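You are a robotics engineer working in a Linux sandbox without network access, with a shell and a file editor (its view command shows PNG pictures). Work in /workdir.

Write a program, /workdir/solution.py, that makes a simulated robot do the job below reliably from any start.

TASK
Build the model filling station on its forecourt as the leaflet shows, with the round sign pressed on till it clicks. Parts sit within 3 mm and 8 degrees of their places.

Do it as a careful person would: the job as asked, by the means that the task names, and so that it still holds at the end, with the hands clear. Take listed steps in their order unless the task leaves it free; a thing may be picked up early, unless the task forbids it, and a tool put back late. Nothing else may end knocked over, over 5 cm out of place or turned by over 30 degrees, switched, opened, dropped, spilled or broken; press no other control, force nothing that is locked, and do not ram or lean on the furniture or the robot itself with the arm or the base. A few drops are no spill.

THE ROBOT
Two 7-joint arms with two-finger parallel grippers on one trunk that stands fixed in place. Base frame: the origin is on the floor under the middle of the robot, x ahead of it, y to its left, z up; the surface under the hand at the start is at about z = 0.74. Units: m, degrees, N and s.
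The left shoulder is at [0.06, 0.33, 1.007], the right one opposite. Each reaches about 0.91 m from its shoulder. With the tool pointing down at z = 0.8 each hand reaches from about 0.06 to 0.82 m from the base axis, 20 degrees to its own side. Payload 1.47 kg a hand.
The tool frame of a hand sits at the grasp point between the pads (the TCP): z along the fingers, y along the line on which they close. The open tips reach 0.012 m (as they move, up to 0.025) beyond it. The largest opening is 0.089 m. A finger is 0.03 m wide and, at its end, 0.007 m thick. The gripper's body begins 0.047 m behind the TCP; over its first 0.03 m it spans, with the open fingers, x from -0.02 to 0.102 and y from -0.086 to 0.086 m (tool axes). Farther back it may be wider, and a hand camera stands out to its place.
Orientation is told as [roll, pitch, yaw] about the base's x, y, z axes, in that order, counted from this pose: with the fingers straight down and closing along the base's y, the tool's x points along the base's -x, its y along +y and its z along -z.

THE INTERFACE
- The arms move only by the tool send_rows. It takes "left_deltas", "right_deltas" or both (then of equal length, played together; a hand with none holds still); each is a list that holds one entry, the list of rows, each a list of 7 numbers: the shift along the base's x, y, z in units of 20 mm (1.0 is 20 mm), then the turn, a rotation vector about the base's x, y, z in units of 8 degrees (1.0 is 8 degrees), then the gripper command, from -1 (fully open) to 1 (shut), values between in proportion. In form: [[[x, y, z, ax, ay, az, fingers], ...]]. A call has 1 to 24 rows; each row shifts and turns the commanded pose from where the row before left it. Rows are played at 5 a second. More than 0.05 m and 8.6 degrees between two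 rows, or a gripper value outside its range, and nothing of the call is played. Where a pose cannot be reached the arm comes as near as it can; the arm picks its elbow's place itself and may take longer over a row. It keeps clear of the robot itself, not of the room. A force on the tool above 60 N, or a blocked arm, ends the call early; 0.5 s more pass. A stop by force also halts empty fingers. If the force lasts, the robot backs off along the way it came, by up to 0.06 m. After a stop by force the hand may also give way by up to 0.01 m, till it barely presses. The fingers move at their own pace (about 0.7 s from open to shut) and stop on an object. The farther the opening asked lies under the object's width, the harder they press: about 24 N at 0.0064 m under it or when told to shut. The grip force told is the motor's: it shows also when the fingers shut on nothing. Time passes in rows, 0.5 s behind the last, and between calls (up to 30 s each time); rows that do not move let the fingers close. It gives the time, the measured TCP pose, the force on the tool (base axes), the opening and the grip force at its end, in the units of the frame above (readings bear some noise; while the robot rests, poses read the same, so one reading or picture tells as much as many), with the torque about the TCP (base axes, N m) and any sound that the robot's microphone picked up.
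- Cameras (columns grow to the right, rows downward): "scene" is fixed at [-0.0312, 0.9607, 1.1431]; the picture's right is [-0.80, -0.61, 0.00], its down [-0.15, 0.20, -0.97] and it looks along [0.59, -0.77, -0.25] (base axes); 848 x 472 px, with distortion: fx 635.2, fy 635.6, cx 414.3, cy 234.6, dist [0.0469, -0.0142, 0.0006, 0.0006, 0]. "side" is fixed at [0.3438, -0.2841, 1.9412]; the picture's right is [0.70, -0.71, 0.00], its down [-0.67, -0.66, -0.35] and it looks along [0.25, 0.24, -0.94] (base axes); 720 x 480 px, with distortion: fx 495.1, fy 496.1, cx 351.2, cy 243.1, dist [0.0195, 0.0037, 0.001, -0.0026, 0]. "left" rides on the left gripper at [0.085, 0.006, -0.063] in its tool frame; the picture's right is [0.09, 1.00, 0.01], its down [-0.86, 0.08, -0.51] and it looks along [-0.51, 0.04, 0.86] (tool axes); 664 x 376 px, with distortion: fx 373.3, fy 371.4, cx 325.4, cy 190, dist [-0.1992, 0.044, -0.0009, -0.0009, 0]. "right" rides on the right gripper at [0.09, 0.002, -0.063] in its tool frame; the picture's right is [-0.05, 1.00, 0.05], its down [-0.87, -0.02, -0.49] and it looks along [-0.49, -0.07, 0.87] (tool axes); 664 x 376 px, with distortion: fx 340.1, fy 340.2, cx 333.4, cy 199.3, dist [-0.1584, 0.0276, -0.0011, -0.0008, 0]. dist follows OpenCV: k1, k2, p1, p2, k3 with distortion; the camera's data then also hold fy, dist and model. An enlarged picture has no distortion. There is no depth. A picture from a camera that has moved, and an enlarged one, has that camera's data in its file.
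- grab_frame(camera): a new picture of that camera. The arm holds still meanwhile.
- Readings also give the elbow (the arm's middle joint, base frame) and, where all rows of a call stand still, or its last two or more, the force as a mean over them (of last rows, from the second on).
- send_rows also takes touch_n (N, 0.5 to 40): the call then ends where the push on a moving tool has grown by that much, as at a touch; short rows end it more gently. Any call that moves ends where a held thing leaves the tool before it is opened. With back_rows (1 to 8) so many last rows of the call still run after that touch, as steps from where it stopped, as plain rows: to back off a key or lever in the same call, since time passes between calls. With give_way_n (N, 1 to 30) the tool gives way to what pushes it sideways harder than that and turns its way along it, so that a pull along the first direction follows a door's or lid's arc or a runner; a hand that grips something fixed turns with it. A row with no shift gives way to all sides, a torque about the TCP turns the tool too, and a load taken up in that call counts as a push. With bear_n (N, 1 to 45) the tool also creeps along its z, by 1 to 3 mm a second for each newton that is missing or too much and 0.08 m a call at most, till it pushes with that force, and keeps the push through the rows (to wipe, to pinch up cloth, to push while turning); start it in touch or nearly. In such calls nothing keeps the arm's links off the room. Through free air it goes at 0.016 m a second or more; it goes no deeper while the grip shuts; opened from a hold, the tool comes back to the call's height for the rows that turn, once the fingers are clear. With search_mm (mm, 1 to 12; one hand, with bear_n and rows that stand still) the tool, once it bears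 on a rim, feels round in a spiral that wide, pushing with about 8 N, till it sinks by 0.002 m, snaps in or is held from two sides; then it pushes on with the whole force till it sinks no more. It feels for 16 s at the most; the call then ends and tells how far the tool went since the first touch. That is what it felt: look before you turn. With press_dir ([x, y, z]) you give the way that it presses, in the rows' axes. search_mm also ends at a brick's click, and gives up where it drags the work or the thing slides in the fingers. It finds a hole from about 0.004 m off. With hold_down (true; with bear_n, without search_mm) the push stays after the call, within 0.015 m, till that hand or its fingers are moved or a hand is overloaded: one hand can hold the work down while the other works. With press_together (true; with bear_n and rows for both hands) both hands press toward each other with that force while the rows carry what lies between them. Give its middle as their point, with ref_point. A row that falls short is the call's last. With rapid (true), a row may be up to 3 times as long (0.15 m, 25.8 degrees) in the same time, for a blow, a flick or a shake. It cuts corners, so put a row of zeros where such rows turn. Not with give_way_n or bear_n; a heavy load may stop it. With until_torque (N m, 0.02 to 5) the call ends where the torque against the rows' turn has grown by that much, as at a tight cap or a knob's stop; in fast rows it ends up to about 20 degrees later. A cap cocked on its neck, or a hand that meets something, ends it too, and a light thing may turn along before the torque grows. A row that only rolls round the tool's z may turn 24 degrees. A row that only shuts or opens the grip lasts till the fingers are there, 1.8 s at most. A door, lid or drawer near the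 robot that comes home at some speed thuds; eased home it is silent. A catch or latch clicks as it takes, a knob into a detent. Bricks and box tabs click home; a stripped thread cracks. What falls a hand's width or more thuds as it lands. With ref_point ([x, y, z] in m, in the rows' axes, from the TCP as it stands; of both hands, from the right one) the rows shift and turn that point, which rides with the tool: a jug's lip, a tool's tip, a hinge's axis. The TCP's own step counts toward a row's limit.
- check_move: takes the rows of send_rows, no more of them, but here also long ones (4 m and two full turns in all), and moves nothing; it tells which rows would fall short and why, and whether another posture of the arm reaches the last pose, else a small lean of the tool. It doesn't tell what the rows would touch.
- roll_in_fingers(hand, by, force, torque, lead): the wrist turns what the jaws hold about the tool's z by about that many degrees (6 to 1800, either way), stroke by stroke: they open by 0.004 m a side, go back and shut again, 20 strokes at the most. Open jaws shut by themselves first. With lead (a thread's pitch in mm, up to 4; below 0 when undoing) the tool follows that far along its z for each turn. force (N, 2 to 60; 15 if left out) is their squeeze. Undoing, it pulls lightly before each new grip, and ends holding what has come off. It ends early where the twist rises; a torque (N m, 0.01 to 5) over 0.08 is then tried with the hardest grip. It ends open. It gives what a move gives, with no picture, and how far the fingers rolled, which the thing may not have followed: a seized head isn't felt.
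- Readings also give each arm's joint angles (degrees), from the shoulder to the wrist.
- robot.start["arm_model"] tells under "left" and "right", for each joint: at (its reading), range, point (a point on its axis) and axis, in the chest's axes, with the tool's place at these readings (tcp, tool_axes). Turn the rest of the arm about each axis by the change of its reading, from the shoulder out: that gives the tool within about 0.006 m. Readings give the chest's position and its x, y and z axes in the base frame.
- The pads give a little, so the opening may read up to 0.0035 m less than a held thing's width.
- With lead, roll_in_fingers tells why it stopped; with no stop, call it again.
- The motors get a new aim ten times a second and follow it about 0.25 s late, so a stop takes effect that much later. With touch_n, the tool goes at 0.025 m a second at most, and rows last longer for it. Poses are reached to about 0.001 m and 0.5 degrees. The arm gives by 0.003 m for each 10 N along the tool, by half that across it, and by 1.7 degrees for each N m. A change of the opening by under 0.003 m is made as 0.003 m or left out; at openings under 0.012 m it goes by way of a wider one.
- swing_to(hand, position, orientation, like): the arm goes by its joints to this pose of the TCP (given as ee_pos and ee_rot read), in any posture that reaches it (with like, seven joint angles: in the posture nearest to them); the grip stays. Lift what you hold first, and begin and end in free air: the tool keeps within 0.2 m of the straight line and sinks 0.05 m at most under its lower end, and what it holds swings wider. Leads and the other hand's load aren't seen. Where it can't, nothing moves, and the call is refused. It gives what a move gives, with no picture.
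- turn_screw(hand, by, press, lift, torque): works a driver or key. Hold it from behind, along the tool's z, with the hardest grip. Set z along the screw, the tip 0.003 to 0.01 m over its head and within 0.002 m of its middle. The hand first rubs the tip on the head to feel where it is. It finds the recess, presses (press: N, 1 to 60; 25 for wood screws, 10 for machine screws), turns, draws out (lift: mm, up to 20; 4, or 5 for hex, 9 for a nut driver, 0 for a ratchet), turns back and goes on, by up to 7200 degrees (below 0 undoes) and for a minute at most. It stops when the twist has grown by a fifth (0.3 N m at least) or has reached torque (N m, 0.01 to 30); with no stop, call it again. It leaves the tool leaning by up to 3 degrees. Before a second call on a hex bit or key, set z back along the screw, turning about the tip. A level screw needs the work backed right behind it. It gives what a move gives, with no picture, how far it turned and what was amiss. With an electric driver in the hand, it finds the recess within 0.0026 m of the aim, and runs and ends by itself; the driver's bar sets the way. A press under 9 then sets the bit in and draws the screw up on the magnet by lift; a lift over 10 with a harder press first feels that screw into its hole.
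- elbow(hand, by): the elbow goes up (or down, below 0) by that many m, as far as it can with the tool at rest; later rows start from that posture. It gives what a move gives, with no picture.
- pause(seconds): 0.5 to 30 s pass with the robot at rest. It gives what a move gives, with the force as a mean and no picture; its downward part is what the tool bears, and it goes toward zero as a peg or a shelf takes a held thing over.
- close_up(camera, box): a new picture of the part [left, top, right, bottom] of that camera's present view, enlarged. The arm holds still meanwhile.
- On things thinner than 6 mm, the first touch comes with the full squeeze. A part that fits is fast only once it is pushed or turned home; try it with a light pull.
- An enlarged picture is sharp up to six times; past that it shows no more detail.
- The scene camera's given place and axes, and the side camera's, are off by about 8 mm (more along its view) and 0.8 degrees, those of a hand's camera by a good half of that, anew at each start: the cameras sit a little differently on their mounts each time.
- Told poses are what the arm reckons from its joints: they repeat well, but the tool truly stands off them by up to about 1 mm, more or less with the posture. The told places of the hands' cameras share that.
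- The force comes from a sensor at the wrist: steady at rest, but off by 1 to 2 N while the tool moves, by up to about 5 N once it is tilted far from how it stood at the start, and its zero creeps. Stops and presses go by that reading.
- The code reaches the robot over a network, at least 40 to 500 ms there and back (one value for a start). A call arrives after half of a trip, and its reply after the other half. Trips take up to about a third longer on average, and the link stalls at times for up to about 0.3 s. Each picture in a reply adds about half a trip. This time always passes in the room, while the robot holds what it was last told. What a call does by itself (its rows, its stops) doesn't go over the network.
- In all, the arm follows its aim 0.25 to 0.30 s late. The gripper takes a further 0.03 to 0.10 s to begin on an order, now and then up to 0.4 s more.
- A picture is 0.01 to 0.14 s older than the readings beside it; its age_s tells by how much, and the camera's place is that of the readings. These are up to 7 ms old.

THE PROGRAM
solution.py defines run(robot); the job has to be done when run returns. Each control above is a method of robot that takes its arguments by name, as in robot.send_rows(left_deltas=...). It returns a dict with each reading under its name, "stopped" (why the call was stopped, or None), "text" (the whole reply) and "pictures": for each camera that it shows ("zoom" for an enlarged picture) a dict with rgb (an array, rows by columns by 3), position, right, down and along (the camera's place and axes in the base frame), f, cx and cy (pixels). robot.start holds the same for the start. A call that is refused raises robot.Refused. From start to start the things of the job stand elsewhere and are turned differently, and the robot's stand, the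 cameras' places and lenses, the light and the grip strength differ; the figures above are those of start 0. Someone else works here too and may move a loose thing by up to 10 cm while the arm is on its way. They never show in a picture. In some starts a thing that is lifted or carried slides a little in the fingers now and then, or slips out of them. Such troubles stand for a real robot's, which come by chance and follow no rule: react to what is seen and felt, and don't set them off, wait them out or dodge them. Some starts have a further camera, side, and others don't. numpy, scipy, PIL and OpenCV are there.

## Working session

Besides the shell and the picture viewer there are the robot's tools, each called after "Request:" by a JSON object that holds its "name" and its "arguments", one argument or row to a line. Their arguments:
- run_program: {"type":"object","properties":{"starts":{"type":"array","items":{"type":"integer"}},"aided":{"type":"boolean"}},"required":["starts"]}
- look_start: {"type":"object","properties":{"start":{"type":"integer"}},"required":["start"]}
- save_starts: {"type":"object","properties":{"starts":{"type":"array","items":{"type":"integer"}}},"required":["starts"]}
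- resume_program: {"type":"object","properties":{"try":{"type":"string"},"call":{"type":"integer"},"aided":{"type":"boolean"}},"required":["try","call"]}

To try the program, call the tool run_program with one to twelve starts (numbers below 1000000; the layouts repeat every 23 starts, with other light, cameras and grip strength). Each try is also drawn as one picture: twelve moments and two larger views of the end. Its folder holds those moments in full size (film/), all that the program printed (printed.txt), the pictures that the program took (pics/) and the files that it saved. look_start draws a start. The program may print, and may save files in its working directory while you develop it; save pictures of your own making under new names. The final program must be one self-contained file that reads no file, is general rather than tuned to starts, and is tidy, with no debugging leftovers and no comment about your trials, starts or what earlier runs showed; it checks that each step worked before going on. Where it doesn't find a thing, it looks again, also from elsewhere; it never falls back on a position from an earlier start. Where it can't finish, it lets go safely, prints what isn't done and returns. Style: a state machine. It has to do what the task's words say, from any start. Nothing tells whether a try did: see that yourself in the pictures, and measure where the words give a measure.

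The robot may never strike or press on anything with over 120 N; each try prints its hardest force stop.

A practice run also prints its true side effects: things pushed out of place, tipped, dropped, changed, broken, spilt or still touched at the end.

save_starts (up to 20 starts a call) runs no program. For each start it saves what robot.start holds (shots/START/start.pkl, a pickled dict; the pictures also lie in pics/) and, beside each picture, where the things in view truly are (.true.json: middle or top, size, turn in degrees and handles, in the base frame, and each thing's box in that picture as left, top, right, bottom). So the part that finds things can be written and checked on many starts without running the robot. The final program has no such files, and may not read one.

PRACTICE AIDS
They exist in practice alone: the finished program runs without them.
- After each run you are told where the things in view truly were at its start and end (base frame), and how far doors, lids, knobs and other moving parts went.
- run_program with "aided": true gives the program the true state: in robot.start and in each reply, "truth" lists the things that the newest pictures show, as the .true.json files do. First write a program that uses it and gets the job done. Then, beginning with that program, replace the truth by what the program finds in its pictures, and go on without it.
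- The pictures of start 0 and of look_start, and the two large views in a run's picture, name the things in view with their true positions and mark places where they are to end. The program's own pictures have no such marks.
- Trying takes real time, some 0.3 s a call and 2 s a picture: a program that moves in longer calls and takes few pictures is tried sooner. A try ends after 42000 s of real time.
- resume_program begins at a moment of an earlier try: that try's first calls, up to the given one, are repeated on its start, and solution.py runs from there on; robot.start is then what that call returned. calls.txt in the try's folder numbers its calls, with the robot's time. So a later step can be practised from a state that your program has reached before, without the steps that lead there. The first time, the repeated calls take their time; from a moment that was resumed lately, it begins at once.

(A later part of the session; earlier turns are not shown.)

```bash
cd /workdir && cat src/d_arm.py src/e_scene.py
```

```text
# ---------------------------------------------------------------------------- the arms

DOWN = spin(Y, 180)
WIDE_OPEN = 89.0
EASY_POSTURE = np.array([0.0, 15, 0, 85, 0, 70, 0])
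ROOM = 16.0  # kept to everything while an arm swings


def fingertip(width):
    """How far the fingertips reach beyond the TCP at this opening."""
    return np.sqrt(55.0 ** 2 - (width / 2 - 9) ** 2) - 30


def finger_boxes(width):
    """Pad, backing, pivot and outer links of both fingers, in the tool frame."""
    pieces = [(15, (0, 7), (-40, 0)), (8, (7, 14), (-40, -9)), (14, (0, 18), (-55, -40)),
              (8, (16, 34), (-70, -49)), (7, (30, 54 - width / 8), (-86, -60))]
    return np.array([box(x, side * (width / 2 + np.array(out)), fingertip(width) + np.array(back))
                     for side in (-1, 1) for x, out, back in pieces])


class Arm:
    """One arm with its gripper and camera: its kinematics, its readings and its calls."""

    def __init__(self, robot, side):
        self.robot, self.side = robot, side
        start = robot.start
        model = start["arm_model"][side]
        chest = frame(start["chest position"], start["chest axes"])
        self.pivots = carry(chest, 1000 * np.array(model["point"]))
        self.axes = unit(rotate(chest, np.array(model["axis"])))
        self.model_joints = np.array(model["at"])
        self.model_tool = chest @ frame(model["tcp"], model["tool_axes"])
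        self.limits = np.array(model["range"]) + [7, -7]
        self.limits[0] = -80, 80  # ahead of the trunk
        self.limits[3, 0], self.limits[5, 0] = 32, 15  # short of a straight elbow or wrist
        self.shoulder = self.pivots[0]
        self.home = pose([330, 1.3 * self.shoulder[1], 1150]) @ spin(X, 180)
        self.command, self.heard_click = -1.0, False
        self.load = NO_BOXES  # what it holds, in the tool frame
        self.offset = 0 * Z  # from its told positions to those on which both arms agree
        self.read(start)
        self.optics = start["pictures"][side]
        self.told_mount = inv(self.tool) @ camera_pose(self.optics)
        self.correction = BASE  # from the camera's told pose to its true one
        self.gains = None  # for its white balance, once that is known
        self.shell = np.array([
            box(24, 52, (-80, -46)), box(33, 50, (-125, -80)), box(38, 38, (-160, -125)),
            box(46, 46, (-285, -160)), box((-57, -33), 17, (-119, -80)),
            self.told_mount @ box(16, 16, (-32, 0)),
            pose([58, 0, -105], -35 * Y) @ box(30, 9, 6)])
        forearm = unit(self.pivots[4] - self.pivots[3]) @ self.axes[4] * self.axes[4]
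        self.links = [(2, self.link(self.pivots[1], self.pivots[2], 68)),
                      (3, self.link(self.pivots[3], self.pivots[4] - 250 * unit(forearm), 75)),
                      (4, self.link(self.pivots[4] - 250 * unit(forearm), self.pivots[4], 58))]

    @staticmethod
    def link(a, b, radius):
        along = unit(b - a)
        return (pose((a + b) / 2, unit(np.cross(Z, along)) * np.degrees(np.arccos(along[2])))
                @ box(radius, radius, norm(b - a) / 2 + 0.8 * radius))

    @property
    def mount(self):
        return self.told_mount @ self.correction

    def read(self, reply):
        attitude = Rotation.from_euler("xyz", reply[self.side + "_ee_rot"], degrees=True)
        self.tool = pose(1000 * np.array(reply[self.side + "_ee_pos"]) + self.offset,
                         attitude.as_rotvec(degrees=True)) @ DOWN
        self.joints = np.array(reply[self.side + "_joint angles"])
        self.force = np.array(reply[self.side + "_force"])
        self.width = 1000 * reply[self.side + "_grip_width"]
        self.stopped = reply["stopped"]
        self.heard_click |= bool(re.search(r"heard:.*(click|snap)", reply["text"]))

    def chain(self, joints):
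        """How far each link (n, 7, 4, 4) has moved from where the model has it."""
        turns = pose(self.pivots, (joints - self.model_joints)[..., None] * self.axes) @ pose(-self.pivots)
        return np.stack(list(itertools.accumulate(np.swapaxes(turns, 0, 1), np.matmul)), axis=1)

    def forward(self, joints):
        return self.chain(joints)[:, -1] @ self.model_tool

    def solve(self, tools, near=EASY_POSTURE):
        """Joint angles with the elbow up for tool poses (n, 4, 4), and whether they reach them.

        The last joint stays within half a turn of the given posture, and the limits make room for it.
        """
        wrist = origin(tools) - 250 * tools[:, :3, 2] - self.shoulder
        low, high = np.minimum(self.limits[:, 0], near - 3), np.maximum(self.limits[:, 1], near + 3)
        joints = np.tile(EASY_POSTURE, (len(tools), 1))
        joints[:, 0] = np.degrees(np.arctan2(wrist[:, 1], wrist[:, 0])) * np.sign(self.axes[0, 2])
        weight = np.array([1, 1, 1, 5, 5, 5.0])
        miss = np.full(len(tools), np.inf)
        for _ in range(25):
            busy = np.nonzero(miss > 0.3)[0]
            if not len(busy):
                break
            links = self.chain(joints[busy])
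            reached = links[:, -1] @ self.model_tool
            error = step_between(reached, tools[busy]) * weight
            miss[busy] = norm(error, axis=1)
            axes = rotate(links, self.axes[:, None])[:, :, 0]
            levers = origin(reached)[:, None] - carry(links, self.pivots[:, None])[:, :, 0]
            slopes = np.concatenate([np.radians(np.cross(axes, levers)), axes], axis=2) * weight
            slopes[:, 2] = 0
            normal = np.swapaxes(slopes, 1, 2) @ slopes + 0.02 * np.eye(6)
            change = (slopes @ np.linalg.solve(normal, error[..., None]))[..., 0]
            moved = joints[busy] + np.clip(change, [-25] * 6 + [-180], [25] * 6 + [180])
            joints[busy, :6] = moved.clip(low, high)[:, :6]
            joints[busy, 6] = (moved[:, 6] - near[6] + 180) % 360 - 180 + near[6]
        most_roll = np.where(joints[:, 5] > 105, 135, self.limits[6, 1]).clip(abs(near[6]) + 3)  # else the camera meets the forearm
        return joints, (miss < 1) & (np.abs(joints[:, 6]) < most_roll)

    def hand(self, width):
        return np.concatenate([finger_boxes(width), self.shell])

    def body(self, tools, joints, riding):
        """Boxes (n, k, 4, 4) of the arm's links and of what rides on the tool."""
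        links = self.chain(joints)
        arm = np.stack([links[:, index] @ piece for index, piece in self.links], axis=1)
        return np.concatenate([tools[:, None] @ riding, arm], axis=1)

    @property
    def riding(self):
        return np.concatenate([self.hand(self.width), self.load])

    @property
    def boxes(self):
        return self.body(self.tool[None], self.joints[None], self.riding)[0]

    def follow(self, tools, **options):
        """Sends the tool through the poses; tells whether it went without a stop."""
        tools = np.concatenate([self.tool[None], tools])
        steps = step_between(tools[:-1], tools[1:]) / [20, 20, 20, 8, 8, 8]
        rows = np.c_[steps, np.full(len(steps), self.command)]
        for batch in np.array_split(rows, -(-len(rows) // 24)):
            self.read(self.robot.send_rows(**{self.side + "_deltas": [batch.tolist()]}, **options))
            if self.stopped:
                return False
        return True

    def move(self, tool, stride=25.0, swing=7.0, **options):
        return self.follow(line(self.tool, tool, stride, swing), **options)

    def settle(self, goal, within, point=(0, 0, 0)):
        """Shifts the tool till this point of it is where the goal has it, in spite of sticking joints."""
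        for _ in range(4):
            error = (carry(goal, point) - carry(self.tool, point))[0]
            if norm(error) > within:
                self.move(pose(0.8 * error) @ self.tool)

    def grip(self, width):
        self.command = float(np.clip(1 - 2 * width / WIDE_OPEN, -1, 1))
        self.follow(self.tool[None])

    def swing(self, goal):
        """Goes to these joint angles along a straight line in joint space, in short stages."""
        stages = int(np.abs((goal - self.joints) / [1, 1, 1, 1, 1, 1, 2]).max() / 55) + 1
        for joints in np.linspace(self.joints, goal, stages + 1)[1:]:
            tool = self.forward(joints[None])[0]
            attitude = Rotation.from_matrix((tool @ DOWN)[:3, :3]).as_euler("xyz", degrees=True)
            self.read(self.robot.swing_to(hand=self.side, position=(origin(tool) / 1000).tolist(),
                                          orientation=attitude.tolist(), like=joints.tolist()))
            if self.stopped:
                raise Trouble(self.stopped)

    def unfold(self):
        """Goes home, into the elbow-up posture that all plans assume."""
        goal = self.solve(self.home[None])[0][0]
        for _ in range(4):
            if np.abs(goal - self.joints).max() > 12:
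                try:
                    self.swing(goal)
                except self.robot.Refused:
                    self.move(self.tool @ spin(Z, -np.clip(self.joints[6], -60, 60)))

    def drive(self, route):
        if route is None:
            raise Trouble(f"the {self.side} hand has no free way")
        out, across, back = route
        if len(out) > 1 and not self.follow(out):
            raise Trouble(self.stopped)
        for joints in across:
            try:
                self.swing(joints)
            except self.robot.Refused:
                self.follow(self.path(np.array([self.joints, joints]), 28)[0])
        if len(back) > 1 and not self.follow(back, touch_n=6):
            raise Trouble(self.stopped)
        self.settle(back[-1], 4)
        if max(apart(self.tool, back[-1])) > 5:
            raise Trouble(f"the {self.side} hand fell short")

    def passes(self, tools, riding, obstacles):
        """Whether the tool can go through these neighbouring poses without touching anything."""
        joints, reached = self.solve(tools)
        return (reached.all() and np.ptp(joints[:, 6]) < 90
                and clearance(self.body(tools, joints, riding), obstacles, 5.0).min() > 1.2)

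    def path(self, stops, stride):
        """Tool poses and joint angles along straight lines in joint space through the stops."""
        joints = [stops[:1]]
        for a, b in zip(stops, stops[1:]):
            tools = self.forward(np.linspace(a, b, 9))
            distance, angle = apart(tools[:-1], tools[1:])
            count = int(8 * max(distance.max() / stride, angle.max() / 7)) + 1
            joints.append(np.linspace(a, b, count + 1)[1:])
        joints = np.concatenate(joints)
        return self.forward(joints), joints

    def route(self, goal, riding, obstacles, start=None):
        """A way to the goal clear of the obstacles, or None: poses out, joint angles across, poses in."""
        ends = np.array([self.tool if start is None else start, goal])
        first = self.solve(ends[:1], self.joints if start is None else EASY_POSTURE)[0][0]
        (last,), (reached,) = self.solve(ends[1:])
        gaps = clearance(self.body(ends, np.array([first, last]), riding), obstacles)

        def free(stops, easing):
            """Whether the way has room; with easing, it may be as tight as the ends are, near them."""
            tools, joints = self.path(stops, 14)
            distances = norm(origin(tools)[:, None] - origin(ends), axis=-1)
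            needed = (gaps - 0.3 * np.abs(gaps) - 0.5 + 0.05 * distances).min(1).clip(max=ROOM) if easing else ROOM
            return (clearance(self.body(tools, joints, riding), obstacles, ROOM + 1) > needed).all()

        def escapes(joints, courses):
            for course in courses:
                stops = [joints]
                for stop in course:
                    if not free([stops[-1], stop], True):
                        break
                    stops = stops + [stop]
                    if free([stop], False):
                        yield stops

        def ways_out(end, joints, gap):
            """Ways into free air: straight ones, or else bent ones, or with the whole arm raised."""
            def course(shifts):
                stops, fine = self.solve(pose(shifts) @ end, joints)
                return stops[np.logical_and.accumulate(fine)]

            inward, aside, back = unit((self.shoulder - origin(end)) * [1, 1, 0]), end[:3, 1], -end[:3, 2]
            directions = [Z, back, Z + 0.5 * inward, 0.7 * (back + aside), 0.7 * (back - aside)]
            straight = [np.outer([35, 80, 140, 220], direction) for direction in directions]
            bent = [sidestep + np.outer([0, 50, 110, 180], direction) for direction in directions[:3]
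                    for sidestep in (25 * (back + aside), 25 * (back - aside), 70 * back)]
            raised = joints - np.outer([4, 9, 16], np.eye(7)[1])
            ways = list(escapes(joints, map(course, straight))) or list(escapes(joints, map(course, bent)))
            return [[joints]] * bool(gap > ROOM) + ways + list(escapes(joints, [raised]))

        if not reached:
            return None
        pairs = itertools.product(ways_out(ends[0], first, gaps[0]), ways_out(goal, last, gaps[1]))
        pairs = sorted(pairs, key=lambda pair: len(pair[0] + pair[1]))
        for between, (out, back) in itertools.product(([], list(self.solve(self.home[None])[0])), pairs):
            if free([out[-1], *between, back[-1]], False):
                return self.path(out, 14)[0], [*between, back[-1]], self.path(back[::-1], 14)[0]
        return None

    def picture(self, points, enlarged=False):
        """A view without distortion of these points, enlarged to them or as wide as it goes."""
        height, width = self.optics["rgb"].shape[:2]
        low, high = np.zeros(2), np.array([width, height], float)
        seen = carry(inv(self.tool @ self.told_mount), points)
        if enlarged:
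            rays = np.clip(seen / np.maximum(seen[:, 2:], 10), [-1.3, -0.9, 1], [1.3, 0.9, 1])
            lens = np.array([[self.optics["f"], 0, self.optics["cx"]],
                             [0, self.optics.get("fy", self.optics["f"]), self.optics["cy"]], Z])
            pixels = cv2.projectPoints(rays, 0 * Z, 0 * Z, lens, self.optics.get("dist"))[0][:, 0]
            half = np.clip(np.ptp(pixels, axis=0) / 2, 30, high / 2)
            middle = np.clip((pixels.min(0) + pixels.max(0)) / 2, half, high - half)
            low, high = middle - half, middle + half
        reply = self.robot.close_up(camera=self.side, box=[int(edge) for edge in (*low, *high)])
        return View(reply["pictures"]["zoom"], self, norm(seen.mean(0)))


# ---------------------------------------------------------------------------- the scene

TABLE_HEIGHT = 740.0  # roughly; the pictures tell it exactly
GLIMPSED = 0.16  # likeness from which a thing counts as seen where it is expected
RECOGNISED = 0.27  # from which it counts as seen anywhere
SURE = 0.42  # and from which no better match is sought
AT_REST = (2.5, 2.5, 1.5, 2, 2, 5)  # slack of a part that rests where it was found

# Shapes that may be taken for each other, in the order of seeking: large and colourful ones first.
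KINDS = [list(alike) for _, alike in itertools.groupby(
    sorted(dict.fromkeys(step.shape for step in STEPS), key=lambda shape: (shape.plain, -shape.radius)),
    lambda shape: shape.radius)]


@dataclass(eq=False)
class Thing:
    shape: Shape
    place: np.ndarray
    score: float = 1.0  # how well it fitted the pictures

    @property
    def boxes(self):
        return self.place @ self.shape.solids

    @property
    def middle(self):
        return carry(self.place, self.shape.middle)[0]

    @property
    def holder(self):
        """The box of the wooden holder round its foot, if it may stand in one."""
        if not self.shape.racked or self.place[2, 2] < 0.9:
            return NO_BOXES
        return self.place @ box(*self.shape.corners.max(0)[:2] + 7, (0, 12))[None]


def boxes_of(things):
    return np.concatenate([NO_BOXES] + [thing.boxes for thing in things])


def sighted(shape, guess, views, others):
    """The part that rests near the guess; a strip that goes on beyond its ends does not count as one."""
    score, place = locate(shape, guess, views, AT_REST, others)
    extent = np.ptp(shape.corners, axis=0)
    beyond = place @ pose(np.outer([1, -1], extent * (extent == extent.max())))
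    if shape.plain:
        score *= 0.35 + prominence(shape, place, views, others)
    return Thing(shape, place, score - np.clip(likeness(shape, beyond, views) - 0.1, 0, None).max())


def find(shape, views, guesses, slack, least=RECOGNISED):
    """The level thing of this shape near one of the guesses."""
    found = [locate(shape, place, views, slack, NO_BOXES) for place in guesses]
    score, place = max(found, key=lambda pair: pair[0], default=(0, None))
    if score < least:
        raise Trouble(f"the {shape.name} is not to be seen")
    return Thing(shape, levelled(place), score)


def calibrated(arm, station, views):
    """Corrects the arm's camera by these views of the forecourt, and tells where they put it."""
    shape, place = station.shape, station.place
    seen = [max((locate(shape, place, [view], (spread, spread, spread, 0.7, 0.7, 1.5), NO_BOXES)
                 for spread in (5, 9, 14)), key=lambda pair: pair[0])[1] for view in views]
    for tolerance in (2, 0.4, 0.2):
        matches = [match_edges(shape, where, view, 0.8, NO_BOXES) for where, view in zip(seen, views)]
        cameras = np.array([view.camera for view in views])

        def errors(steps):
            return misfits(stepped(place, steps[:6]), cameras @ pose(steps[6:9], steps[9:]), matches)

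        steps = least_errors(errors, np.zeros(12), (20, 20, 20, 0.01, 0.01, 5, 10, 10, 10, 2, 2, 2), tolerance)
        place, arm.correction = stepped(place, steps[:6]), arm.correction @ pose(steps[6:9], steps[9:])
        seen = [place] * len(views)
    if np.median([likeness(shape, place[None], [view], NO_BOXES) for view in views]) < 0.5:
        arm.correction = BASE
        raise Trouble(f"the views of the {arm.side} camera do not agree")
    plaster = carry(place, lattice(np.arange(50, 140, 5), np.arange(-40, 20, 5), [0]))
    pixels = [np.int32(view.pixels(carry(inv(view.camera), plaster))).clip(0, view.size - 1) for view in views]
    arm.gains = balancing(np.concatenate([view.rgb[at[:, 1], at[:, 0]] for view, at in zip(views, pixels)]))
    return place


class Scene:
    """What stands where: the station as far as it is built, the loose parts and everything else."""

    def __init__(self, overview):
        shape = forecourt()
        table = lattice(np.arange(200, 1150, 8), np.arange(-750, 750, 8), [TABLE_HEIGHT + 8])
        self.station = find(shape, overview, search(shape, overview, table, [Z], NO_BOXES, 8), (10, 10, 12, 1, 1, 3))
        self.built, self.loose = [], []
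        self.first_views = []  # of the board before anything was touched
        self.attempts = []  # the things gone for since the last one was taken
        self.set_around(overview)

    def set_around(self, overview):
        """Places the board under the forecourt, and the leaflet somewhere behind the board."""
        self.table = self.station.place @ pose((0, 30, -24))  # under the middle of the board
        self.board = self.table @ box(350, 160, (0, 8))[None]
        behind = pose(lattice(np.arange(-500, 500, 12), np.arange(130, 260, 12), [0]))
        places = (self.table @ behind[:, None] @ spin(Z, [-10, 0, 10])).reshape(-1, 4, 4)
        shape = leaflet()
        guesses = places[likeliest(shape, places, overview, 150, 5)]
        self.leaflet = find(shape, overview, guesses, (8, 8, 0.001, 0.001, 0.001, 1), GLIMPSED)
        self.clutter = self.crowded

    @property
    def floor(self):
        return np.concatenate([self.board, [self.table @ box(800, 500, (-40, 0))]])

    @property
    def crowded(self):
        """The layer over the table in which there may be things that were not seen."""
        return self.table @ box(900, 700, (0, 130))[None]

    def obstacles(self, *without):
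        things = [thing for thing in (self.station, self.leaflet, *self.loose) if thing not in without]
        return boxes_of(things)

    def ground(self, points):
        """The points, let down onto the forecourt, the board or the table."""
        points = points * [1, 1, 0] + origin(self.table)[2] * Z
        for surface, height in ((self.board, 8), (self.station.boxes[:1], 16)):
            points[inside(points + Z, surface), 2] += height
        return points

    def area(self, pitch):
        """Ground points wherever a part can be."""
        return self.ground(carry(self.table, lattice(np.arange(-540, 540, pitch), np.arange(-380, 260, pitch), [0])))

    def goal(self, step):
        return self.station.place @ step.goal

    def set_built(self, steps):
        self.built, self.station.shape = steps, forecourt()
        for step in steps:
            self.station.shape.join(step.shape, step.goal, marked=all(step.lead))
        self.station.shape.finished().sample /= 1 + 0.3 * len(steps)

    def relocate(self, views):
        """Places the station anew, wherever on the board it has got to."""
        station, bare = self.station, forecourt()
        score, place = locate(station.shape, station.place, views, (6, 6, 0.3, 0.01, 0.01, 3), NO_BOXES)
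        if score < SURE:
            board = self.area(6) * [1, 1, 0] + (origin(self.table)[2] + 8) * Z
            guesses = [place, *search(bare, views, board, [Z], NO_BOXES, 6)]
            place = find(station.shape, views, guesses, (8, 8, 0.3, 0.01, 0.01, 3)).place
        station.place = levelled(place)

    def built_boxes(self, without):
        return boxes_of(Thing(step.shape, self.goal(step)) for step in self.built if step is not without)

    def examine(self, step, views, others):
        """Whether the views allow that the part of this step is in its place, and the part as they show it there."""
        others = np.concatenate([others, self.station.boxes[:2], self.built_boxes(step), boxes_of(self.loose)])
        ideal = Thing(step.shape, self.goal(step))
        seated, adrift = (Thing(step.shape, *locate(step.shape, ideal.place, views, slack, others)[::-1])
                          for slack in ((0.7, 0.7, 0.7, 0.7, 0.7, 1), (3, 3, 4, 3, 3, 4)))
        seen = adrift if adrift.score > seated.score + 0.1 else seated
        off = rotate(inv(ideal.place), seen.middle - ideal.middle)
        if any(step.lead) and not all(step.lead):
            off[0] /= 3  # along its groove, the next walls push it into place
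        astray = (norm(off) > 2.7 or apart(seen.place, ideal.place)[1] > 6) and seen.score > RECOGNISED
        absent = seen.score < GLIMPSED and sightings(step.shape, ideal.place, views, others)
        return not (astray or absent), seen

    def audit(self, views):
        """Strikes off the uppermost built parts that are not in their places, and counts in lost ones that are."""
        for step in STEPS[::-1]:
            middle = Thing(step.shape, self.goal(step)).middle
            covered = hidden(middle + 500 * Z, middle[None], self.built_boxes(step))[0]
            if step in self.built and not covered:
                placed, seen = self.examine(step, views, NO_BOXES)
                if not placed:
                    self.set_built([other for other in self.built if other is not step])
                    if seen.score > RECOGNISED:
                        self.loose.append(seen)
            elif step not in self.built and step.shape in self.missing():
                placed, seen = self.examine(step, views, NO_BOXES)
                if placed and seen.score > RECOGNISED:
                    self.set_built(self.built + [step])

    def missing(self):
        """The shapes of the parts that are neither built in nor known to lie somewhere."""
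        shapes = [step.shape for step in STEPS if step not in self.built]
        for thing in self.loose:
            shapes.remove(thing.shape)
        return shapes

    def credit(self, thing):
        """Its likeness, less for vain attempts at its place, and for a fallen bar that seems to have always lain there."""
        attempts = sum(other.shape is thing.shape and norm(other.middle - thing.middle) < 12 for other in self.attempts)
        fallen = thing.shape.plain and thing.place[2, 2] < 0.9
        return thing.score - 0.1 * attempts - fallen * likeness(thing.shape, thing.place[None], self.first_views)[0]

    def settle_on(self, alike, rivals):
        """Takes the rivals that fit best for the parts of these shapes, as far as they leave each other room."""
        self.loose = [thing for thing in self.loose if thing.shape not in alike]
        for thing in sorted(rivals, key=self.credit, reverse=True):
            if (thing.score > RECOGNISED and thing.shape in self.missing()
                    and clearance(thing.boxes[None], boxes_of(self.loose))[0] > -3):
                self.loose.append(thing)

    def recheck(self, alike, views, wanted=()):
        """Places the known parts of these shapes anew, if the views show them well or they are wanted."""
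        rivals = []
        for thing in (thing for thing in self.loose if thing.shape in alike):
            others = self.obstacles(thing)
            if sightings(thing.shape, thing.place, views, others) < 2:
                rivals.append(thing)
                continue
            seen = [sighted(shape, varied(thing.place, np.r_[0, 0, 0, turn * Z], pose(thing.middle)), views, others)
                    for shape in alike for turn in (0, 90, 180, 270)[:4 // len(shape.twins)]]
            faint = GLIMPSED < max(one.score for one in seen) < min(thing.score, SURE)
            rivals += [thing] if faint and thing.shape not in wanted else seen
        self.settle_on(alike, rivals)

    def seek(self, alike, views, ground, ups, sure):
        """Searches for the parts of these shapes that are missing, or in view and with less credit than this."""
        rivals = [thing for thing in self.loose if thing.shape in alike]
        doubtful = [thing for thing in rivals
                    if self.credit(thing) < sure and sightings(thing.shape, thing.place, views, NO_BOXES)]
        others = self.obstacles(*doubtful)
        for shape, level in itertools.product(alike, np.unique(ground[:, 2])):
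            if shape in self.missing() + [thing.shape for thing in doubtful]:
                rivals += [sighted(shape, place, views, others)
                           for place in search(shape, views, ground[ground[:, 2] == level], shape.ups[ups], others)]
        self.settle_on(alike, rivals)

    def review(self, views, wanted=()):
        """Checks the known parts and seeks the others; the wanted ones also in unusual places and postures."""
        ground = self.area(3)
        beside = ground[ground[:, 2] < origin(self.table)[2] + 12]
        for alike in KINDS:
            self.recheck(alike, views, wanted)
            self.seek(alike, views, beside, slice(alike[0].usual), SURE)
        for alike in KINDS:
            if set(alike) & set(wanted):
                self.seek(alike, views, ground, slice(None), 0)

    def map_clutter(self, views, overview):
        """Finds the wooden holders on the board, and what lies heaped on the table around it."""
        self.first_views, known = views, grown(self.obstacles(), 4)
        cells = self.area(5)
        cells = cells[inside(cells - Z, grown(self.board, [-8, -8, 0]))] + 7 * Z
        share, count = colour_share(views, cells, [CHANNEL["wood"]])
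        holders = pose(cells[(share > 0.45) & (count >= 2) & ~inside(cells, known)]) @ box(3.5, 3.5, (-7, 5))

        cells = np.concatenate([self.area(30), carry(self.table, lattice(np.arange(-540, 150, 30), [280, 310, 340, 370], [0]))])
        cells = cells[~inside(cells + Z, grown(np.concatenate([self.board, known]), 20))]
        heights, standing = np.zeros(len(cells)), np.ones(len(cells), bool)
        for height in (10, 40, 70, 100):
            standing &= colour_share([*views, *overview], cells + height * Z, [CHANNEL["table"], CHANNEL["grey"]])[0] < 0.3
            heights[standing] = height + 25
        heaps = [pose(cell) @ box(20, 20, (0, height)) for cell, height in zip(cells, heights) if height]
        self.clutter = np.concatenate([holders, np.reshape(heaps, (-1, 4, 4)), *(thing.holder for thing in self.loose)])
```

```bash
cd /workdir && cat src/c_vision.py; cat dev/build.py dev/hook.py
```

```text
# ---------------------------------------------------------------------------- vision

RANDOM = np.random.default_rng(0)


def camera_pose(picture):
    return frame(picture["position"], [picture["right"], picture["down"], picture["along"]])


def features(rgb):
    """For each pixel: how well it fits each colour, then the doubled direction of its edge."""
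    def within(value, low, high, soft):
        return np.clip(np.minimum(value - low, high - value) / soft + 0.5, 0, 1)

    hue, saturation, brightness = cv2.split(cv2.cvtColor(rgb / 255, cv2.COLOR_RGB2HSV))
    layers = [within((hue - middle + 180) % 360 - 180, -spread, spread, 10)
              * within(saturation, *saturations, 0.16) * within(brightness, *brightnesses, 0.12)
              for middle, spread, saturations, brightnesses in COLOURS.values()]
    layers[CHANNEL["steel"]] *= 1 - within(hue, 80, 190, 10) * within(saturation, 0.2, 2, 0.1)  # not the green table
    smooth = np.sqrt(cv2.GaussianBlur(rgb, (0, 0), 0.7) + 10)
    across, down = (cv2.Sobel(smooth, -1, *order, scale=1 / 8) for order in ((1, 0), (0, 1)))
    strength = (across ** 2 + down ** 2).sum(-1) + 0.08
    for doubled in (down ** 2 - across ** 2, -2 * across * down):
        layers.append(cv2.GaussianBlur(doubled.sum(-1) / strength, (0, 0), 1.5))
    return np.float16(cv2.GaussianBlur(np.stack(layers, axis=-1), (0, 0), 0.6))


def balancing(whites):
    """The gains that make these pixels colourless."""
    white = np.median(whites, axis=0)
    return white.mean() / white


class View:
    """A picture from a hand's camera of things at about this depth."""

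    def __init__(self, picture, arm, depth):
        self.arm, self.told = arm, camera_pose(picture)
        self.focal, self.centre = picture["f"], np.array([picture["cx"], picture["cy"]])
        self.rgb = picture["rgb"]
        palest = self.rgb[self.rgb.min(-1) >= np.percentile(self.rgb.min(-1), 90)]
        rgb = np.float32(self.rgb * (balancing(palest) if arm.gains is None else arm.gains))
        self.size = np.array(rgb.shape[1::-1])
        self.image = cv2.GaussianBlur(255 * (rgb / 255) ** 1.6, (0, 0), 0.8)
        self.hand = arm.tool @ finger_boxes(arm.width)
        self.shrink = min(1.0, depth / self.focal / 0.6)
        self.features = features(cv2.resize(rgb, None, fx=self.shrink, fy=self.shrink,
                                            interpolation=cv2.INTER_AREA))
        self.free = np.zeros(self.features.shape[:2], np.uint8)
        self.free[1:-1, 1:-1] = 1
        for piece in carry(inv(self.camera) @ self.hand, CUBE):
            if piece[:, 2].min() > 15:
                cv2.fillConvexPoly(self.free, cv2.convexHull(np.int32(self.pixels(piece) * self.shrink)), 0)

    @property
    def camera(self):
        return pose(self.arm.offset) @ self.told @ self.arm.correction

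    def pixels(self, seen):
        """Where points given in the camera's frame lie in the picture."""
        return seen[..., :2] * (self.focal / np.maximum(seen[..., 2:], 1)) + self.centre

    def cells(self, seen):
        """Row and column of the features at these points; outside the picture, of its rim."""
        cell = ((self.pixels(seen) + 0.5) * self.shrink).astype(np.int32)
        return cell[..., 1].clip(0, self.free.shape[0] - 1), cell[..., 0].clip(0, self.free.shape[1] - 1)

    def facing(self, poses, marks):
        """The marks' points in the camera's frame, and which of them face it."""
        relative = (inv(self.camera) @ poses).astype(np.float32)
        seen = carry(relative, marks[:, 0].astype(np.float32))
        eye = -(origin(relative)[..., None, :] @ relative[..., :3, :3])[..., 0, :]
        heights = [eye @ marks[:, k].T - (marks[:, 0] * marks[:, k]).sum(1) for k in (1, len(marks[0]) // 2)]
        return relative, seen, np.maximum(*heights) > 0.15 * seen[..., 2]

    def unhidden(self, shape, place, marks, others):
        blockers = np.concatenate([place @ shape.solids @ np.diag([0.97, 0.97, 0.97, 1]), others, self.hand])
        return ~hidden(origin(self.camera), carry(place, marks[:, 0] + 0.3 * marks[:, 1]), blockers)


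def colour_share(views, points, colours):
    """For each point, the mean fit of the views to one of the colours, and how many views show it."""
    fit, count = 0, 0
    for view in views:
        cell = view.cells(carry(inv(view.camera), points))
        fit = fit + view.free[cell] * np.float32(view.features[cell][:, colours]).max(1)
        count = count + view.free[cell]
    return fit / np.maximum(count, 1), count


def likeness(shape, poses, views, others=None, count=None):
    """How well the shape in each pose fits the views in colour and edges, from 0 to about 1.

    With other boxes given, the poses lie near the first, and what is hidden there is left out.
    """
    spots, edges = shape.spots[:count], shape.edges[:count]
    colour, colour_weight, edge, edge_weight = np.zeros((4, len(poses)))
    for view in views:
        _, seen, shown = view.facing(poses, spots)
        cell = view.cells(seen)
        shown = shown * view.free[cell] * shape.weights[:count]
        if others is not None:
            shown *= view.unhidden(shape, poses[0], spots, others)
        colour += (shown * view.features[(*cell, shape.channels[:count])]).sum(1)
        colour_weight += shown.sum(1)

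        relative, seen, shown = view.facing(poses, edges)
        cell = view.cells(seen)
        shown = shown * view.free[cell]
        if others is not None:
            shown *= view.unhidden(shape, poses[0], edges, others)
        along = rotate(relative, edges[:, 3].astype(np.float32))
        a, b = (along[..., k] * seen[..., 2] - seen[..., k] * along[..., 2] for k in (0, 1))
        agreement = view.features[(*cell, -2)] * (a * a - b * b) + view.features[(*cell, -1)] * 2 * a * b
        edge += (shown * agreement / (a * a + b * b + 100)).sum(1)
        edge_weight += shown.sum(1)
    colour /= colour_weight + 0.75 * shape.sample * shape.weights[:count].sum()
    return colour ** 1.5 * (0.1 + 1.4 * edge / (edge_weight + 1.25 * shape.sample * len(edges)))


def prominence(shape, place, views, others):
    """How well a plain bar stands out from both sides and keeps its colour all along, from 0 to 1."""
    half_x, half_y, length = shape.corners.max(0)
    axis = carry(place, np.outer(np.linspace(0.15, 0.9, 16) * length, Z))
    colours = [np.zeros((0, 3, 3))]
    for view in views:
        aside = unit(np.cross(place[:3, 2], axis[0] - origin(view.camera)))
        reach = np.abs(aside @ place[:3, :2]) @ [half_x, half_y] + 2.5
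        seen = carry(inv(view.camera), axis[:, None] + np.outer([0, -reach, reach], aside))
        shown = view.free[view.cells(seen)].all(1) & ~hidden(origin(view.camera), axis, others)
        colours.append(np.log(cv2.remap(view.image, np.float32(view.pixels(seen)), None, cv2.INTER_LINEAR) + 5)[shown])
    colours = np.concatenate(colours)
    contrast = (norm(colours[:, 1:] - colours[:, :1], axis=-1).min(1) / 0.4).clip(max=1)
    greyness = (2 - np.ptp(colours[:, 0], axis=1) / 0.35).clip(0, 1)
    return contrast @ greyness / (len(colours) + 3)


def varied(place, steps, pivot):
    """The place shifted along the pivot's axes and turned about them."""
    return pivot @ pose(steps[..., :3], steps[..., 3:]) @ inv(pivot) @ place


def match_edges(shape, place, view, reach, others):
    """Points of the shape's edges, each with the plane through the camera and the edge seen near it."""
    relative, seen, shown = view.facing(place, shape.edges)
    pixels = view.pixels(seen)
    shown &= ((pixels > 5) & (pixels < view.size - 5)).all(1) & view.unhidden(shape, place, shape.edges, others)
    if not shown.any():
        return np.zeros((2, 0, 3))
    edges, seen, pixels = shape.edges[shown], seen[shown], pixels[shown]
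    along = unit(view.pixels(seen + rotate(relative, edges[:, 3])) - pixels)
    across = along[:, ::-1] * [-1, 1]
    span = np.maximum(2.0, reach * view.focal / seen[:, 2:])
    offsets = np.arange(-np.ceil(span.max()) - 1.5, np.ceil(span.max()) + 2, 0.5)
    profiles = np.mean([
        cv2.remap(view.image, np.float32((pixels + slide * along)[:, None] + offsets[:, None] * across[:, None]),
                  None, cv2.INTER_LINEAR, borderMode=cv2.BORDER_REPLICATE) for slide in (-2, 0, 2)], axis=0)
    slope = norm(profiles[:, 2:] - profiles[:, :-2], axis=2)
    before, here, after, offsets = slope[:, :-2], slope[:, 1:-1], slope[:, 2:], offsets[2:-2]
    peaks = (here >= after) & (here > before) & (here > 2.5) & (np.abs(offsets) < span)
    best = np.arange(len(edges)), (peaks * np.sqrt(here) * np.exp(-(offsets / span) ** 2)).argmax(1)
    offset = offsets[best[1]] + (before - after)[best] / np.minimum(4 * (before + after - 2 * here)[best], -1e-6)
    planes = np.c_[across, (((view.centre - pixels) * across).sum(1) - offset) / view.focal]
    return np.array([edges[:, 0], unit(planes)])[:, peaks[best]]


def misfits(place, cameras, matches):
    return np.concatenate([(carry(inv(camera) @ place, points) * planes).sum(1)
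                           for camera, (points, planes) in zip(cameras, matches)])


def least_errors(errors, unknowns, slack, tolerance):
    """Robust least squares for unknowns that should stay within their slack of zero."""
    stiffness = 1 / np.square(slack)
    for _ in range(4):
        error = errors(unknowns)
        slopes = np.array([errors(unknowns + nudge) - error for nudge in 1e-3 * np.eye(len(slack))]) / 1e-3
        weighted = slopes * 1000 / (len(error) + 30) / (1 + (error / tolerance) ** 2)
        unknowns = unknowns - np.linalg.solve(weighted @ slopes.T + np.diag(stiffness),
                                              weighted @ error + stiffness * unknowns)
    return unknowns


def locate(shape, guess, views, slack, others, pivot=None):
    """How well the shape fits the views within about the slack of the guess, and where.

    Ever smaller random steps find its colours, then its edges are laid on those in the pictures.
    """
    pivot = pose(carry(guess, shape.middle)[0]) if pivot is None else pivot
    step, cameras = np.zeros(6), [view.camera for view in views]
    for scale in (1, 0.7, 0.5, 0.35, 0.25, 0.17, 0.12):
        steps = step + RANDOM.normal(size=(160, 6)) * slack * RANDOM.integers(0, 3, (160, 6)) * scale / 2
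        steps[0] = step
        scores = likeness(shape, varied(guess, steps, pivot), views, others, 200)
        step = steps[np.argmax(scores / (1 + 0.005 * np.square(steps / slack).sum(1)))]
    for reach in (2.0, 1.2, 0.7, 0.5):
        matches = [match_edges(shape, varied(guess, step, pivot), view, reach, others) for view in views]
        step = least_errors(lambda step: misfits(varied(guess, step, pivot), cameras, matches),
                            step, slack, 0.35 * reach)
    place = varied(guess, step, pivot)
    return likeness(shape, place[None], views, others)[0], place


def reconcile(items, views):
    """Places of several things that fit all views at once, if only the first camera is where it is told to be.

    Each item is a shape, a close guess at its place, its slack, what may hide it and its pivot.
    """
    shapes, guesses, slacks, blockers, pivots = zip(*items)
    count, later = len(items), len(views) - 1
    starts = np.array([*guesses, *(view.camera for view in views[1:])])
    pivots = np.array([*pivots, *later * [pivots[0]]])
    slack = np.concatenate([*slacks, later * [1.5, 1.5, 1.5, 0.3, 0.3, 0.3]])

    def moved(steps):
        poses = varied(starts, steps.reshape(-1, 6), pivots)
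        return poses[:count], [views[0].camera, *poses[count:]]

    def errors(steps):
        places, cameras = moved(steps)
        return np.concatenate([misfits(place, cameras, found) for place, found in zip(places, matches)])

    steps = np.zeros(len(slack))
    for reach in (2.0, 1.5, 1.0, 0.7, 0.5):
        places, cameras = moved(steps)
        matches = [[match_edges(shape, view.camera @ inv(camera) @ place, view, reach, others)
                    for view, camera in zip(views, cameras)] for shape, place, others in zip(shapes, places, blockers)]
        steps = least_errors(errors, steps, slack, 0.35 * reach)
    return moved(steps)[0]


def sightings(shape, place, views, others):
    """How many of the views would show a good part of the shape."""
    count = 0
    for view in views:
        _, seen, facing = view.facing(place, shape.spots)
        shown = facing * view.free[view.cells(seen)] * view.unhidden(shape, place, shape.spots, others)
        count += shown @ shape.weights > 0.4 * (facing @ shape.weights)
    return count


def likeliest(shape, poses, views, count, keep):
    """Indices of the poses that fit best, judged by so many of the shape's marks."""
    scores = np.zeros(len(poses))
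    shown = np.transpose([view.free[view.cells(carry(inv(view.camera) @ poses, shape.middle))][:, 0] for view in views])
    kinds = shown @ 2 ** np.arange(len(views))
    for kind in set(kinds) - {0}:
        alike = np.nonzero(kinds == kind)[0]
        for batch in np.array_split(alike, len(alike) * count // 60000 + 1):
            scores[batch] = likeness(shape, poses[batch], list(itertools.compress(views, shown[batch[0]])), count=count)
    return np.argsort(-scores)[:keep]


def layings(shape, up, views, ground, others, pitch):
    """Poses of the shape at rest on the ground points, where its middle part fits the views."""
    rest = shape.resting(up)
    marks, upward = carry(rest, shape.spots[:, 0]), rotate(rest, shape.spots[:, 1])[:, 2] > 0.3
    top = np.argmin(np.where(upward, norm(marks - 100 * Z, axis=1), np.inf))
    palette = [CHANNEL["bright"] if channel == CHANNEL["white"] else channel for channel in set(shape.channels[upward])]
    share, count = colour_share(views, ground + marks[top, 2] * Z, palette)
    ground = ground[(share > 0.25) & (count >= min(2, len(views)))]
    ground = ground[clearance(pose(ground + marks[top, 2] * Z)[:, None], others, 1.0) > 0]
    period = 360 / len(shape.twins) if abs(up[2]) == 1 else 360
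    coarse = (pose(ground)[:, None] @ spin(Z, np.arange(0, period, 30))).reshape(-1, 4, 4)
    coarse = coarse[likeliest(shape.core(rest), coarse @ rest, views, 14, 1500)]
    fine = int(np.ceil(norm(carry(rest, shape.corners)[:, :2], axis=1).max() / 3 / pitch))
    return (coarse[:, None] @ spin(Z, np.linspace(-15, 15, 2 * fine + 1)[1::2]) @ rest).reshape(-1, 4, 4)


def search(shape, views, ground, ups, others, pitch=3.0):
    """The few likeliest places of the shape, resting with one of these sides up on the ground points."""
    trials = np.concatenate([layings(shape, up, views, ground, others, pitch) for up in ups])
    for count, keep in ((30, 2000), (150, 1200)):
        trials = trials[likeliest(shape, trials, views, count, keep)]
    trials = trials[clearance(trials[:, None] @ shape.solids, others, 1.0) > -4]
    places = []
    while len(trials) and len(places) < 5:
        places.append(trials[0])
        distance = norm(carry(trials, shape.middle) - carry(trials[0], shape.middle), axis=-1)[:, 0]
        angle = apart(trials[:, None], trials[0] @ shape.twins)[1].min(1)
        trials = trials[(distance > 4 * pitch) | (angle > 40)]
    return places
"""build.py [final] [stop=expr] [resume=path]"""
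import sys,glob,re
src=''.join(open(f).read() for f in sorted(glob.glob('/workdir/src/*.py')))
o=dict(a.split('=',1) if '=' in a else (a,1) for a in sys.argv[1:])
if 'final' not in o:
    g=open('/workdir/src/g_job.py').read()
    states=[n for n in re.findall(r'    def (\w+)\(self\):',g) if re.search(r'self\.%s\b(?!\()'%n,g) and '@property\n    def %s('%n not in g]
    src+=f"\nSTATES={states}\nRESUME={o.get('resume')!r}\nSTOP=lambda s,name:{o.get('stop','False')}\n"+open('/workdir/dev/hook.py').read()
    if 'extra' in o: src+=open(o['extra']).read()
open('/workdir/solution.py','w').write(src); compile(src,'s','exec'); print(len(src.splitlines()),'lines')


# ============================ dev hooks
import pickle,time,traceback,os,sys
np.set_printoptions(suppress=True,linewidth=200)
LOG=open('log.txt','w'); SHOTS=[]; TRUTH={}; NOW=['',0,None]; T0=time.time()
def log(*a): print(*a,file=LOG,flush=True)
def r1(x,n=1): return np.round(x,n).tolist()
def pp(P): return f"{r1(origin(P))} {r1(Rotation.from_matrix(P[:3,:3]).as_euler('xyz',degrees=True))}"
class Spy:
    def __init__(s,r): s.r=r; s.start=r.start; s.Refused=r.Refused; s.t=0; s.truth(r.start)
    def truth(s,rep):
        new=[t for t in rep.get('truth') or [] if 'size' in t]
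        for t in new:
            same=[k for k in TRUTH if k[0]==t['name']]; cap=2 if t['name'] in('short shop wall','canopy column') else 1
            c=np.array(t['centre']); near=sorted(same,key=lambda k:norm(np.array(TRUTH[k]['centre'])-c))
            key=near[0] if near and (len(same)>=cap or norm(np.array(TRUTH[near[0]]['centre'])-c)<.011) else (t['name'],len(same))
            TRUTH[key]=t
    def __getattr__(s,n):
        def f(**k):
            try: rep=getattr(s.r,n)(**k)
            except s.Refused as e: log('   REFUSED',n,r1(k.get('like',0)),str(e)[:200]); raise
            NOW[1]+=1; s.t=rep.get('time_s',s.t); s.truth(rep); h='left' if 'left_deltas' in k or k.get('hand')=='left' else 'right'
            if n!='close_up':
                ex=[l for l in rep['text'].split('\n') if not l.startswith(('left_','right_','chest','time_s','stopped','truth','left joints','right joints')) and l.strip()]
                B=NOW[2]; off=''
                if B and B.plan and len(B.plan.arm.load) and B.plan.arm.side==h and NOW[0] not in('take','bring'):
                    B.plan.arm.read(rep); G=B.scene.goal(B.plan.step); off=f"off {r1(B.offset())} {r1(turn_of(inv(G)@B.carried))} F {r1(np.array(rep[h+'_force'])@G[:3,:3])}"
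                if NOW[0]=='press': off=f"off {r1(np.array(rep[h+'_ee_pos'])*1000)} F {rep[h+'_force']}"
                if n=='swing_to': off=f"dj {np.abs(np.array(rep[h+'_joint angles'])-k['like']).max():.0f} dp {1000*norm(np.array(rep[h+'_ee_pos'])-k['position']):.1f}"
                log(f"   #{NOW[1]} t{s.t} {n} {h[0]}",len(k.get(h+'_deltas',[[]])[0]),{a:b for a,b in k.items() if a.endswith('_n')} or '',off or f"F {rep[h+'_force']}",'w',round(rep[h+'_grip_width']*1000,1),(rep['stopped'] or '')[:110],str(ex)[:200] if ex else '')
            return rep
        return f
_vi=View.__init__
def vi(s,p,arm,depth):
    _vi(s,p,arm,depth); s.n=len(SHOTS); B=NOW[2]
    SHOTS.append(dict(p,rgb=cv2.imencode('.jpg',p['rgb'],[cv2.IMWRITE_JPEG_QUALITY,95,cv2.IMWRITE_JPEG_SAMPLING_FACTOR,cv2.IMWRITE_JPEG_SAMPLING_FACTOR_444])[1],side=arm.side,tool=arm.tool,width=arm.width,joints=arm.joints,tag=NOW[0],depth=depth,correction=arm.correction,offset=arm.offset,gains=arm.gains,call=NOW[1],truth=list(TRUTH.values())))
    log(f'   picture {s.n} {arm.side}')
View.__init__=vi
_loc=locate
def locate(shape,guess,views,slack,others,pivot=None):
    s,P=_loc(shape,guess,views,slack,others,pivot)
    if NOW[0] in('approach','aim','check','inspect','press') or sys._getframe(1).f_code.co_name in('examine','relocate'):
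        d=pose(carry(guess,shape.middle)[0]) if pivot is None else pivot; d=inv(d)@P@inv(guess)@d
        log(f'   locate {shape.name} {[v.n for v in views]} {s:.2f} {pp(d)}'); CALLS.append((NOW[0],shape.name,[st.shape.name for st in NOW[2].scene.built],guess,[(v.n,v.told) for v in views],slack,others,pivot,s,P))
    return s,P
_rec=reconcile
def reconcile(items,views):
    R=_rec(items,views); log('   reconcile',*[pp(inv(i[4])@P@inv(i[1])@i[4]) for i,P in zip(items,R)]); return R
CALLS=[]
_rev=Scene.review
def rev(s,views,wanted=()):
    old=list(s.loose); t0=time.time(); _rev(s,views,wanted)
    log(f'   review {time.time()-t0:.0f}s missing',[m.name for m in s.missing()],*[f'\n     {t.shape.name} {t.score:.2f} {pp(t.place)}' for t in s.loose if t not in old])
Scene.review=rev
def wrap(name):
    f=getattr(Builder,name)
    def g(s):
        NOW[0]=name; NOW[2]=s; log(f'== {name} call {NOW[1]} real {time.time()-T0:.0f}')
        if name in('choose','approach','bring','aim','press','inspect','recover','survey'):
            rs=[a.robot for a in s.arms]; pl=s.planner; rb=s.robot; s.robot=None; s.planner=None
            for a in s.arms: a.robot=None
            os.makedirs('st',exist_ok=True); dump((name,s,STEPS),f'st/{NOW[1]}.pkl')
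            for a in s.arms: a.robot=rb
            s.robot=rb; s.planner=pl
        if STOP(s,name): return None
        try: nxt=f(s)
        except Exception as e:
            log('!!',repr(e))
            if not isinstance(e,(Trouble,s.robot.Refused)): log(traceback.format_exc()); print('BUG',traceback.format_exc()[-300:])
            raise
        if name=='choose' and nxt==s.approach:
            p=s.plan; tl=lambda P:round(angle_between((P@p.grasp)[:3,2],-Z))
            log(f"   PLAN {p.step.shape.name} {p.arm.side} w{p.width} tilt {tl(p.thing.place)}/{tl(s.scene.goal(p.step))} {pp(p.grasp)} {'' if p.step in STEPS else 'STAGE'}")
        if name in('calibrate','survey'): log('   offsets',r1(s.arms[0].offset)); log('   cal',[pp(a.correction) for a in s.arms],pp(s.scene.station.place),'leaflet',pp(inv(s.scene.station.place)@s.scene.leaflet.place))
        return nxt
    g.__name__=name; setattr(Builder,name,g)
class Pk(pickle.Pickler):
    def persistent_id(s,o): return o.__name__ if isinstance(o,type) and o.__name__ in('Builder','Arm','Scene','Thing','Shape','Step','Plan') else None
def flat(o,memo):
    if id(o) in memo: return memo[id(o)]
    n=type(o).__name__
    if n=='Step' and o in STEPS: return ('@step',STEPS.index(o))
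    if n=='Shape': return ('@shape',o.name)
    if n in('Builder','Arm','Scene','Thing','Step','Plan'):
        r=memo[id(o)]={'@':n}; r.update({k:flat(v,memo) for k,v in vars(o).items() if k not in('optics','overview','close_views','unfold','first_views')})
        if n=='Arm': r['optics']={**o.optics,'rgb':np.zeros(o.optics['rgb'].shape[:2]+(0,))}
        return r
    if isinstance(o,list): return [flat(x,memo) for x in o]
    if isinstance(o,dict): return {'@':'dict','items':[(flat(k,memo),flat(v,memo)) for k,v in o.items()]}
    return o
def dump(x,f): pickle.dump((x[0],flat(x[1],{})),open(f,'wb'))
def unflat(o,memo):
    if isinstance(o,tuple) and len(o)==2 and isinstance(o[0],str) and o[0][0]=='@':
        return STEPS[o[1]] if o[0]=='@step' else {**{s.shape.name:s.shape for s in STEPS},'forecourt':forecourt(),'leaflet':leaflet()}[o[1]]
    if isinstance(o,list): return [unflat(x,memo) for x in o]
    if isinstance(o,dict) and '@' in o:
        if id(o) in memo: return memo[id(o)]
        if o['@']=='dict': return {unflat(k,memo):unflat(v,memo) for k,v in o['items']}
        c=globals()[o['@']]; r=memo[id(o)]=c.__new__(c); r.__dict__.update({k:unflat(v,memo) for k,v in o.items() if k!='@'}); return r
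    return o
def restore(f,robot=None):
    name,o=pickle.load(open(f,'rb')); B=unflat(o,{}); B.robot=robot
    for a in B.arms: a.robot=robot
    for k,v in dict(station_doubted=False,presses=0,doubted=np.full(3,np.inf)).items(): vars(B).setdefault(k,v)
    vars(B).pop('clicked',0)
    for a in B.arms: vars(a).setdefault('heard_click',False); vars(a).setdefault('offset',0*Z)
    B.scene.first_views=[]; vars(B.scene).setdefault("attempts",[]); B.overview=[]; B.scene.set_built(B.scene.built); B.planner=Planner(B.arms,B.scene); return name,B
for _n in STATES: wrap(_n)
def run(robot):
    spy=Spy(robot); B=None
    try:
        if RESUME:
            name,B=restore(RESUME,spy); NOW[1]=int(os.path.basename(RESUME)[:-4]); B.unfold=getattr(B,name)
        else: B=Builder(spy)
        B.run()
    except Exception: print(traceback.format_exc()[-900:]); log(traceback.format_exc())
    finally:
        pickle.dump((SHOTS,list(TRUTH.values()),CALLS,{k:v for k,v in robot.start.items() if k!='pictures'}|{'pictures':{h:robot.start['pictures'][h] for h in('left','right') if h in robot.start.get('pictures',{})}}),open('shots.pkl','wb'))
        if B and B.scene:
            F=B.scene.station.place; print('goals',*[f"{st.shape.name[:7]} {','.join('%.0f'%x for x in Thing(st.shape,F@st.goal).middle)};" for st in [STEPS[i] for i in (3,2,0,1,4,5,6,7,8,9,10,12,11)]],'F',r1(origin(F)))
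        print(f'robot {spy.t:.0f} s real {time.time()-T0:.0f} s calls {NOW[1]} pics {len(SHOTS)} MB {__import__("resource").getrusage(0).ru_maxrss//1000}')
```

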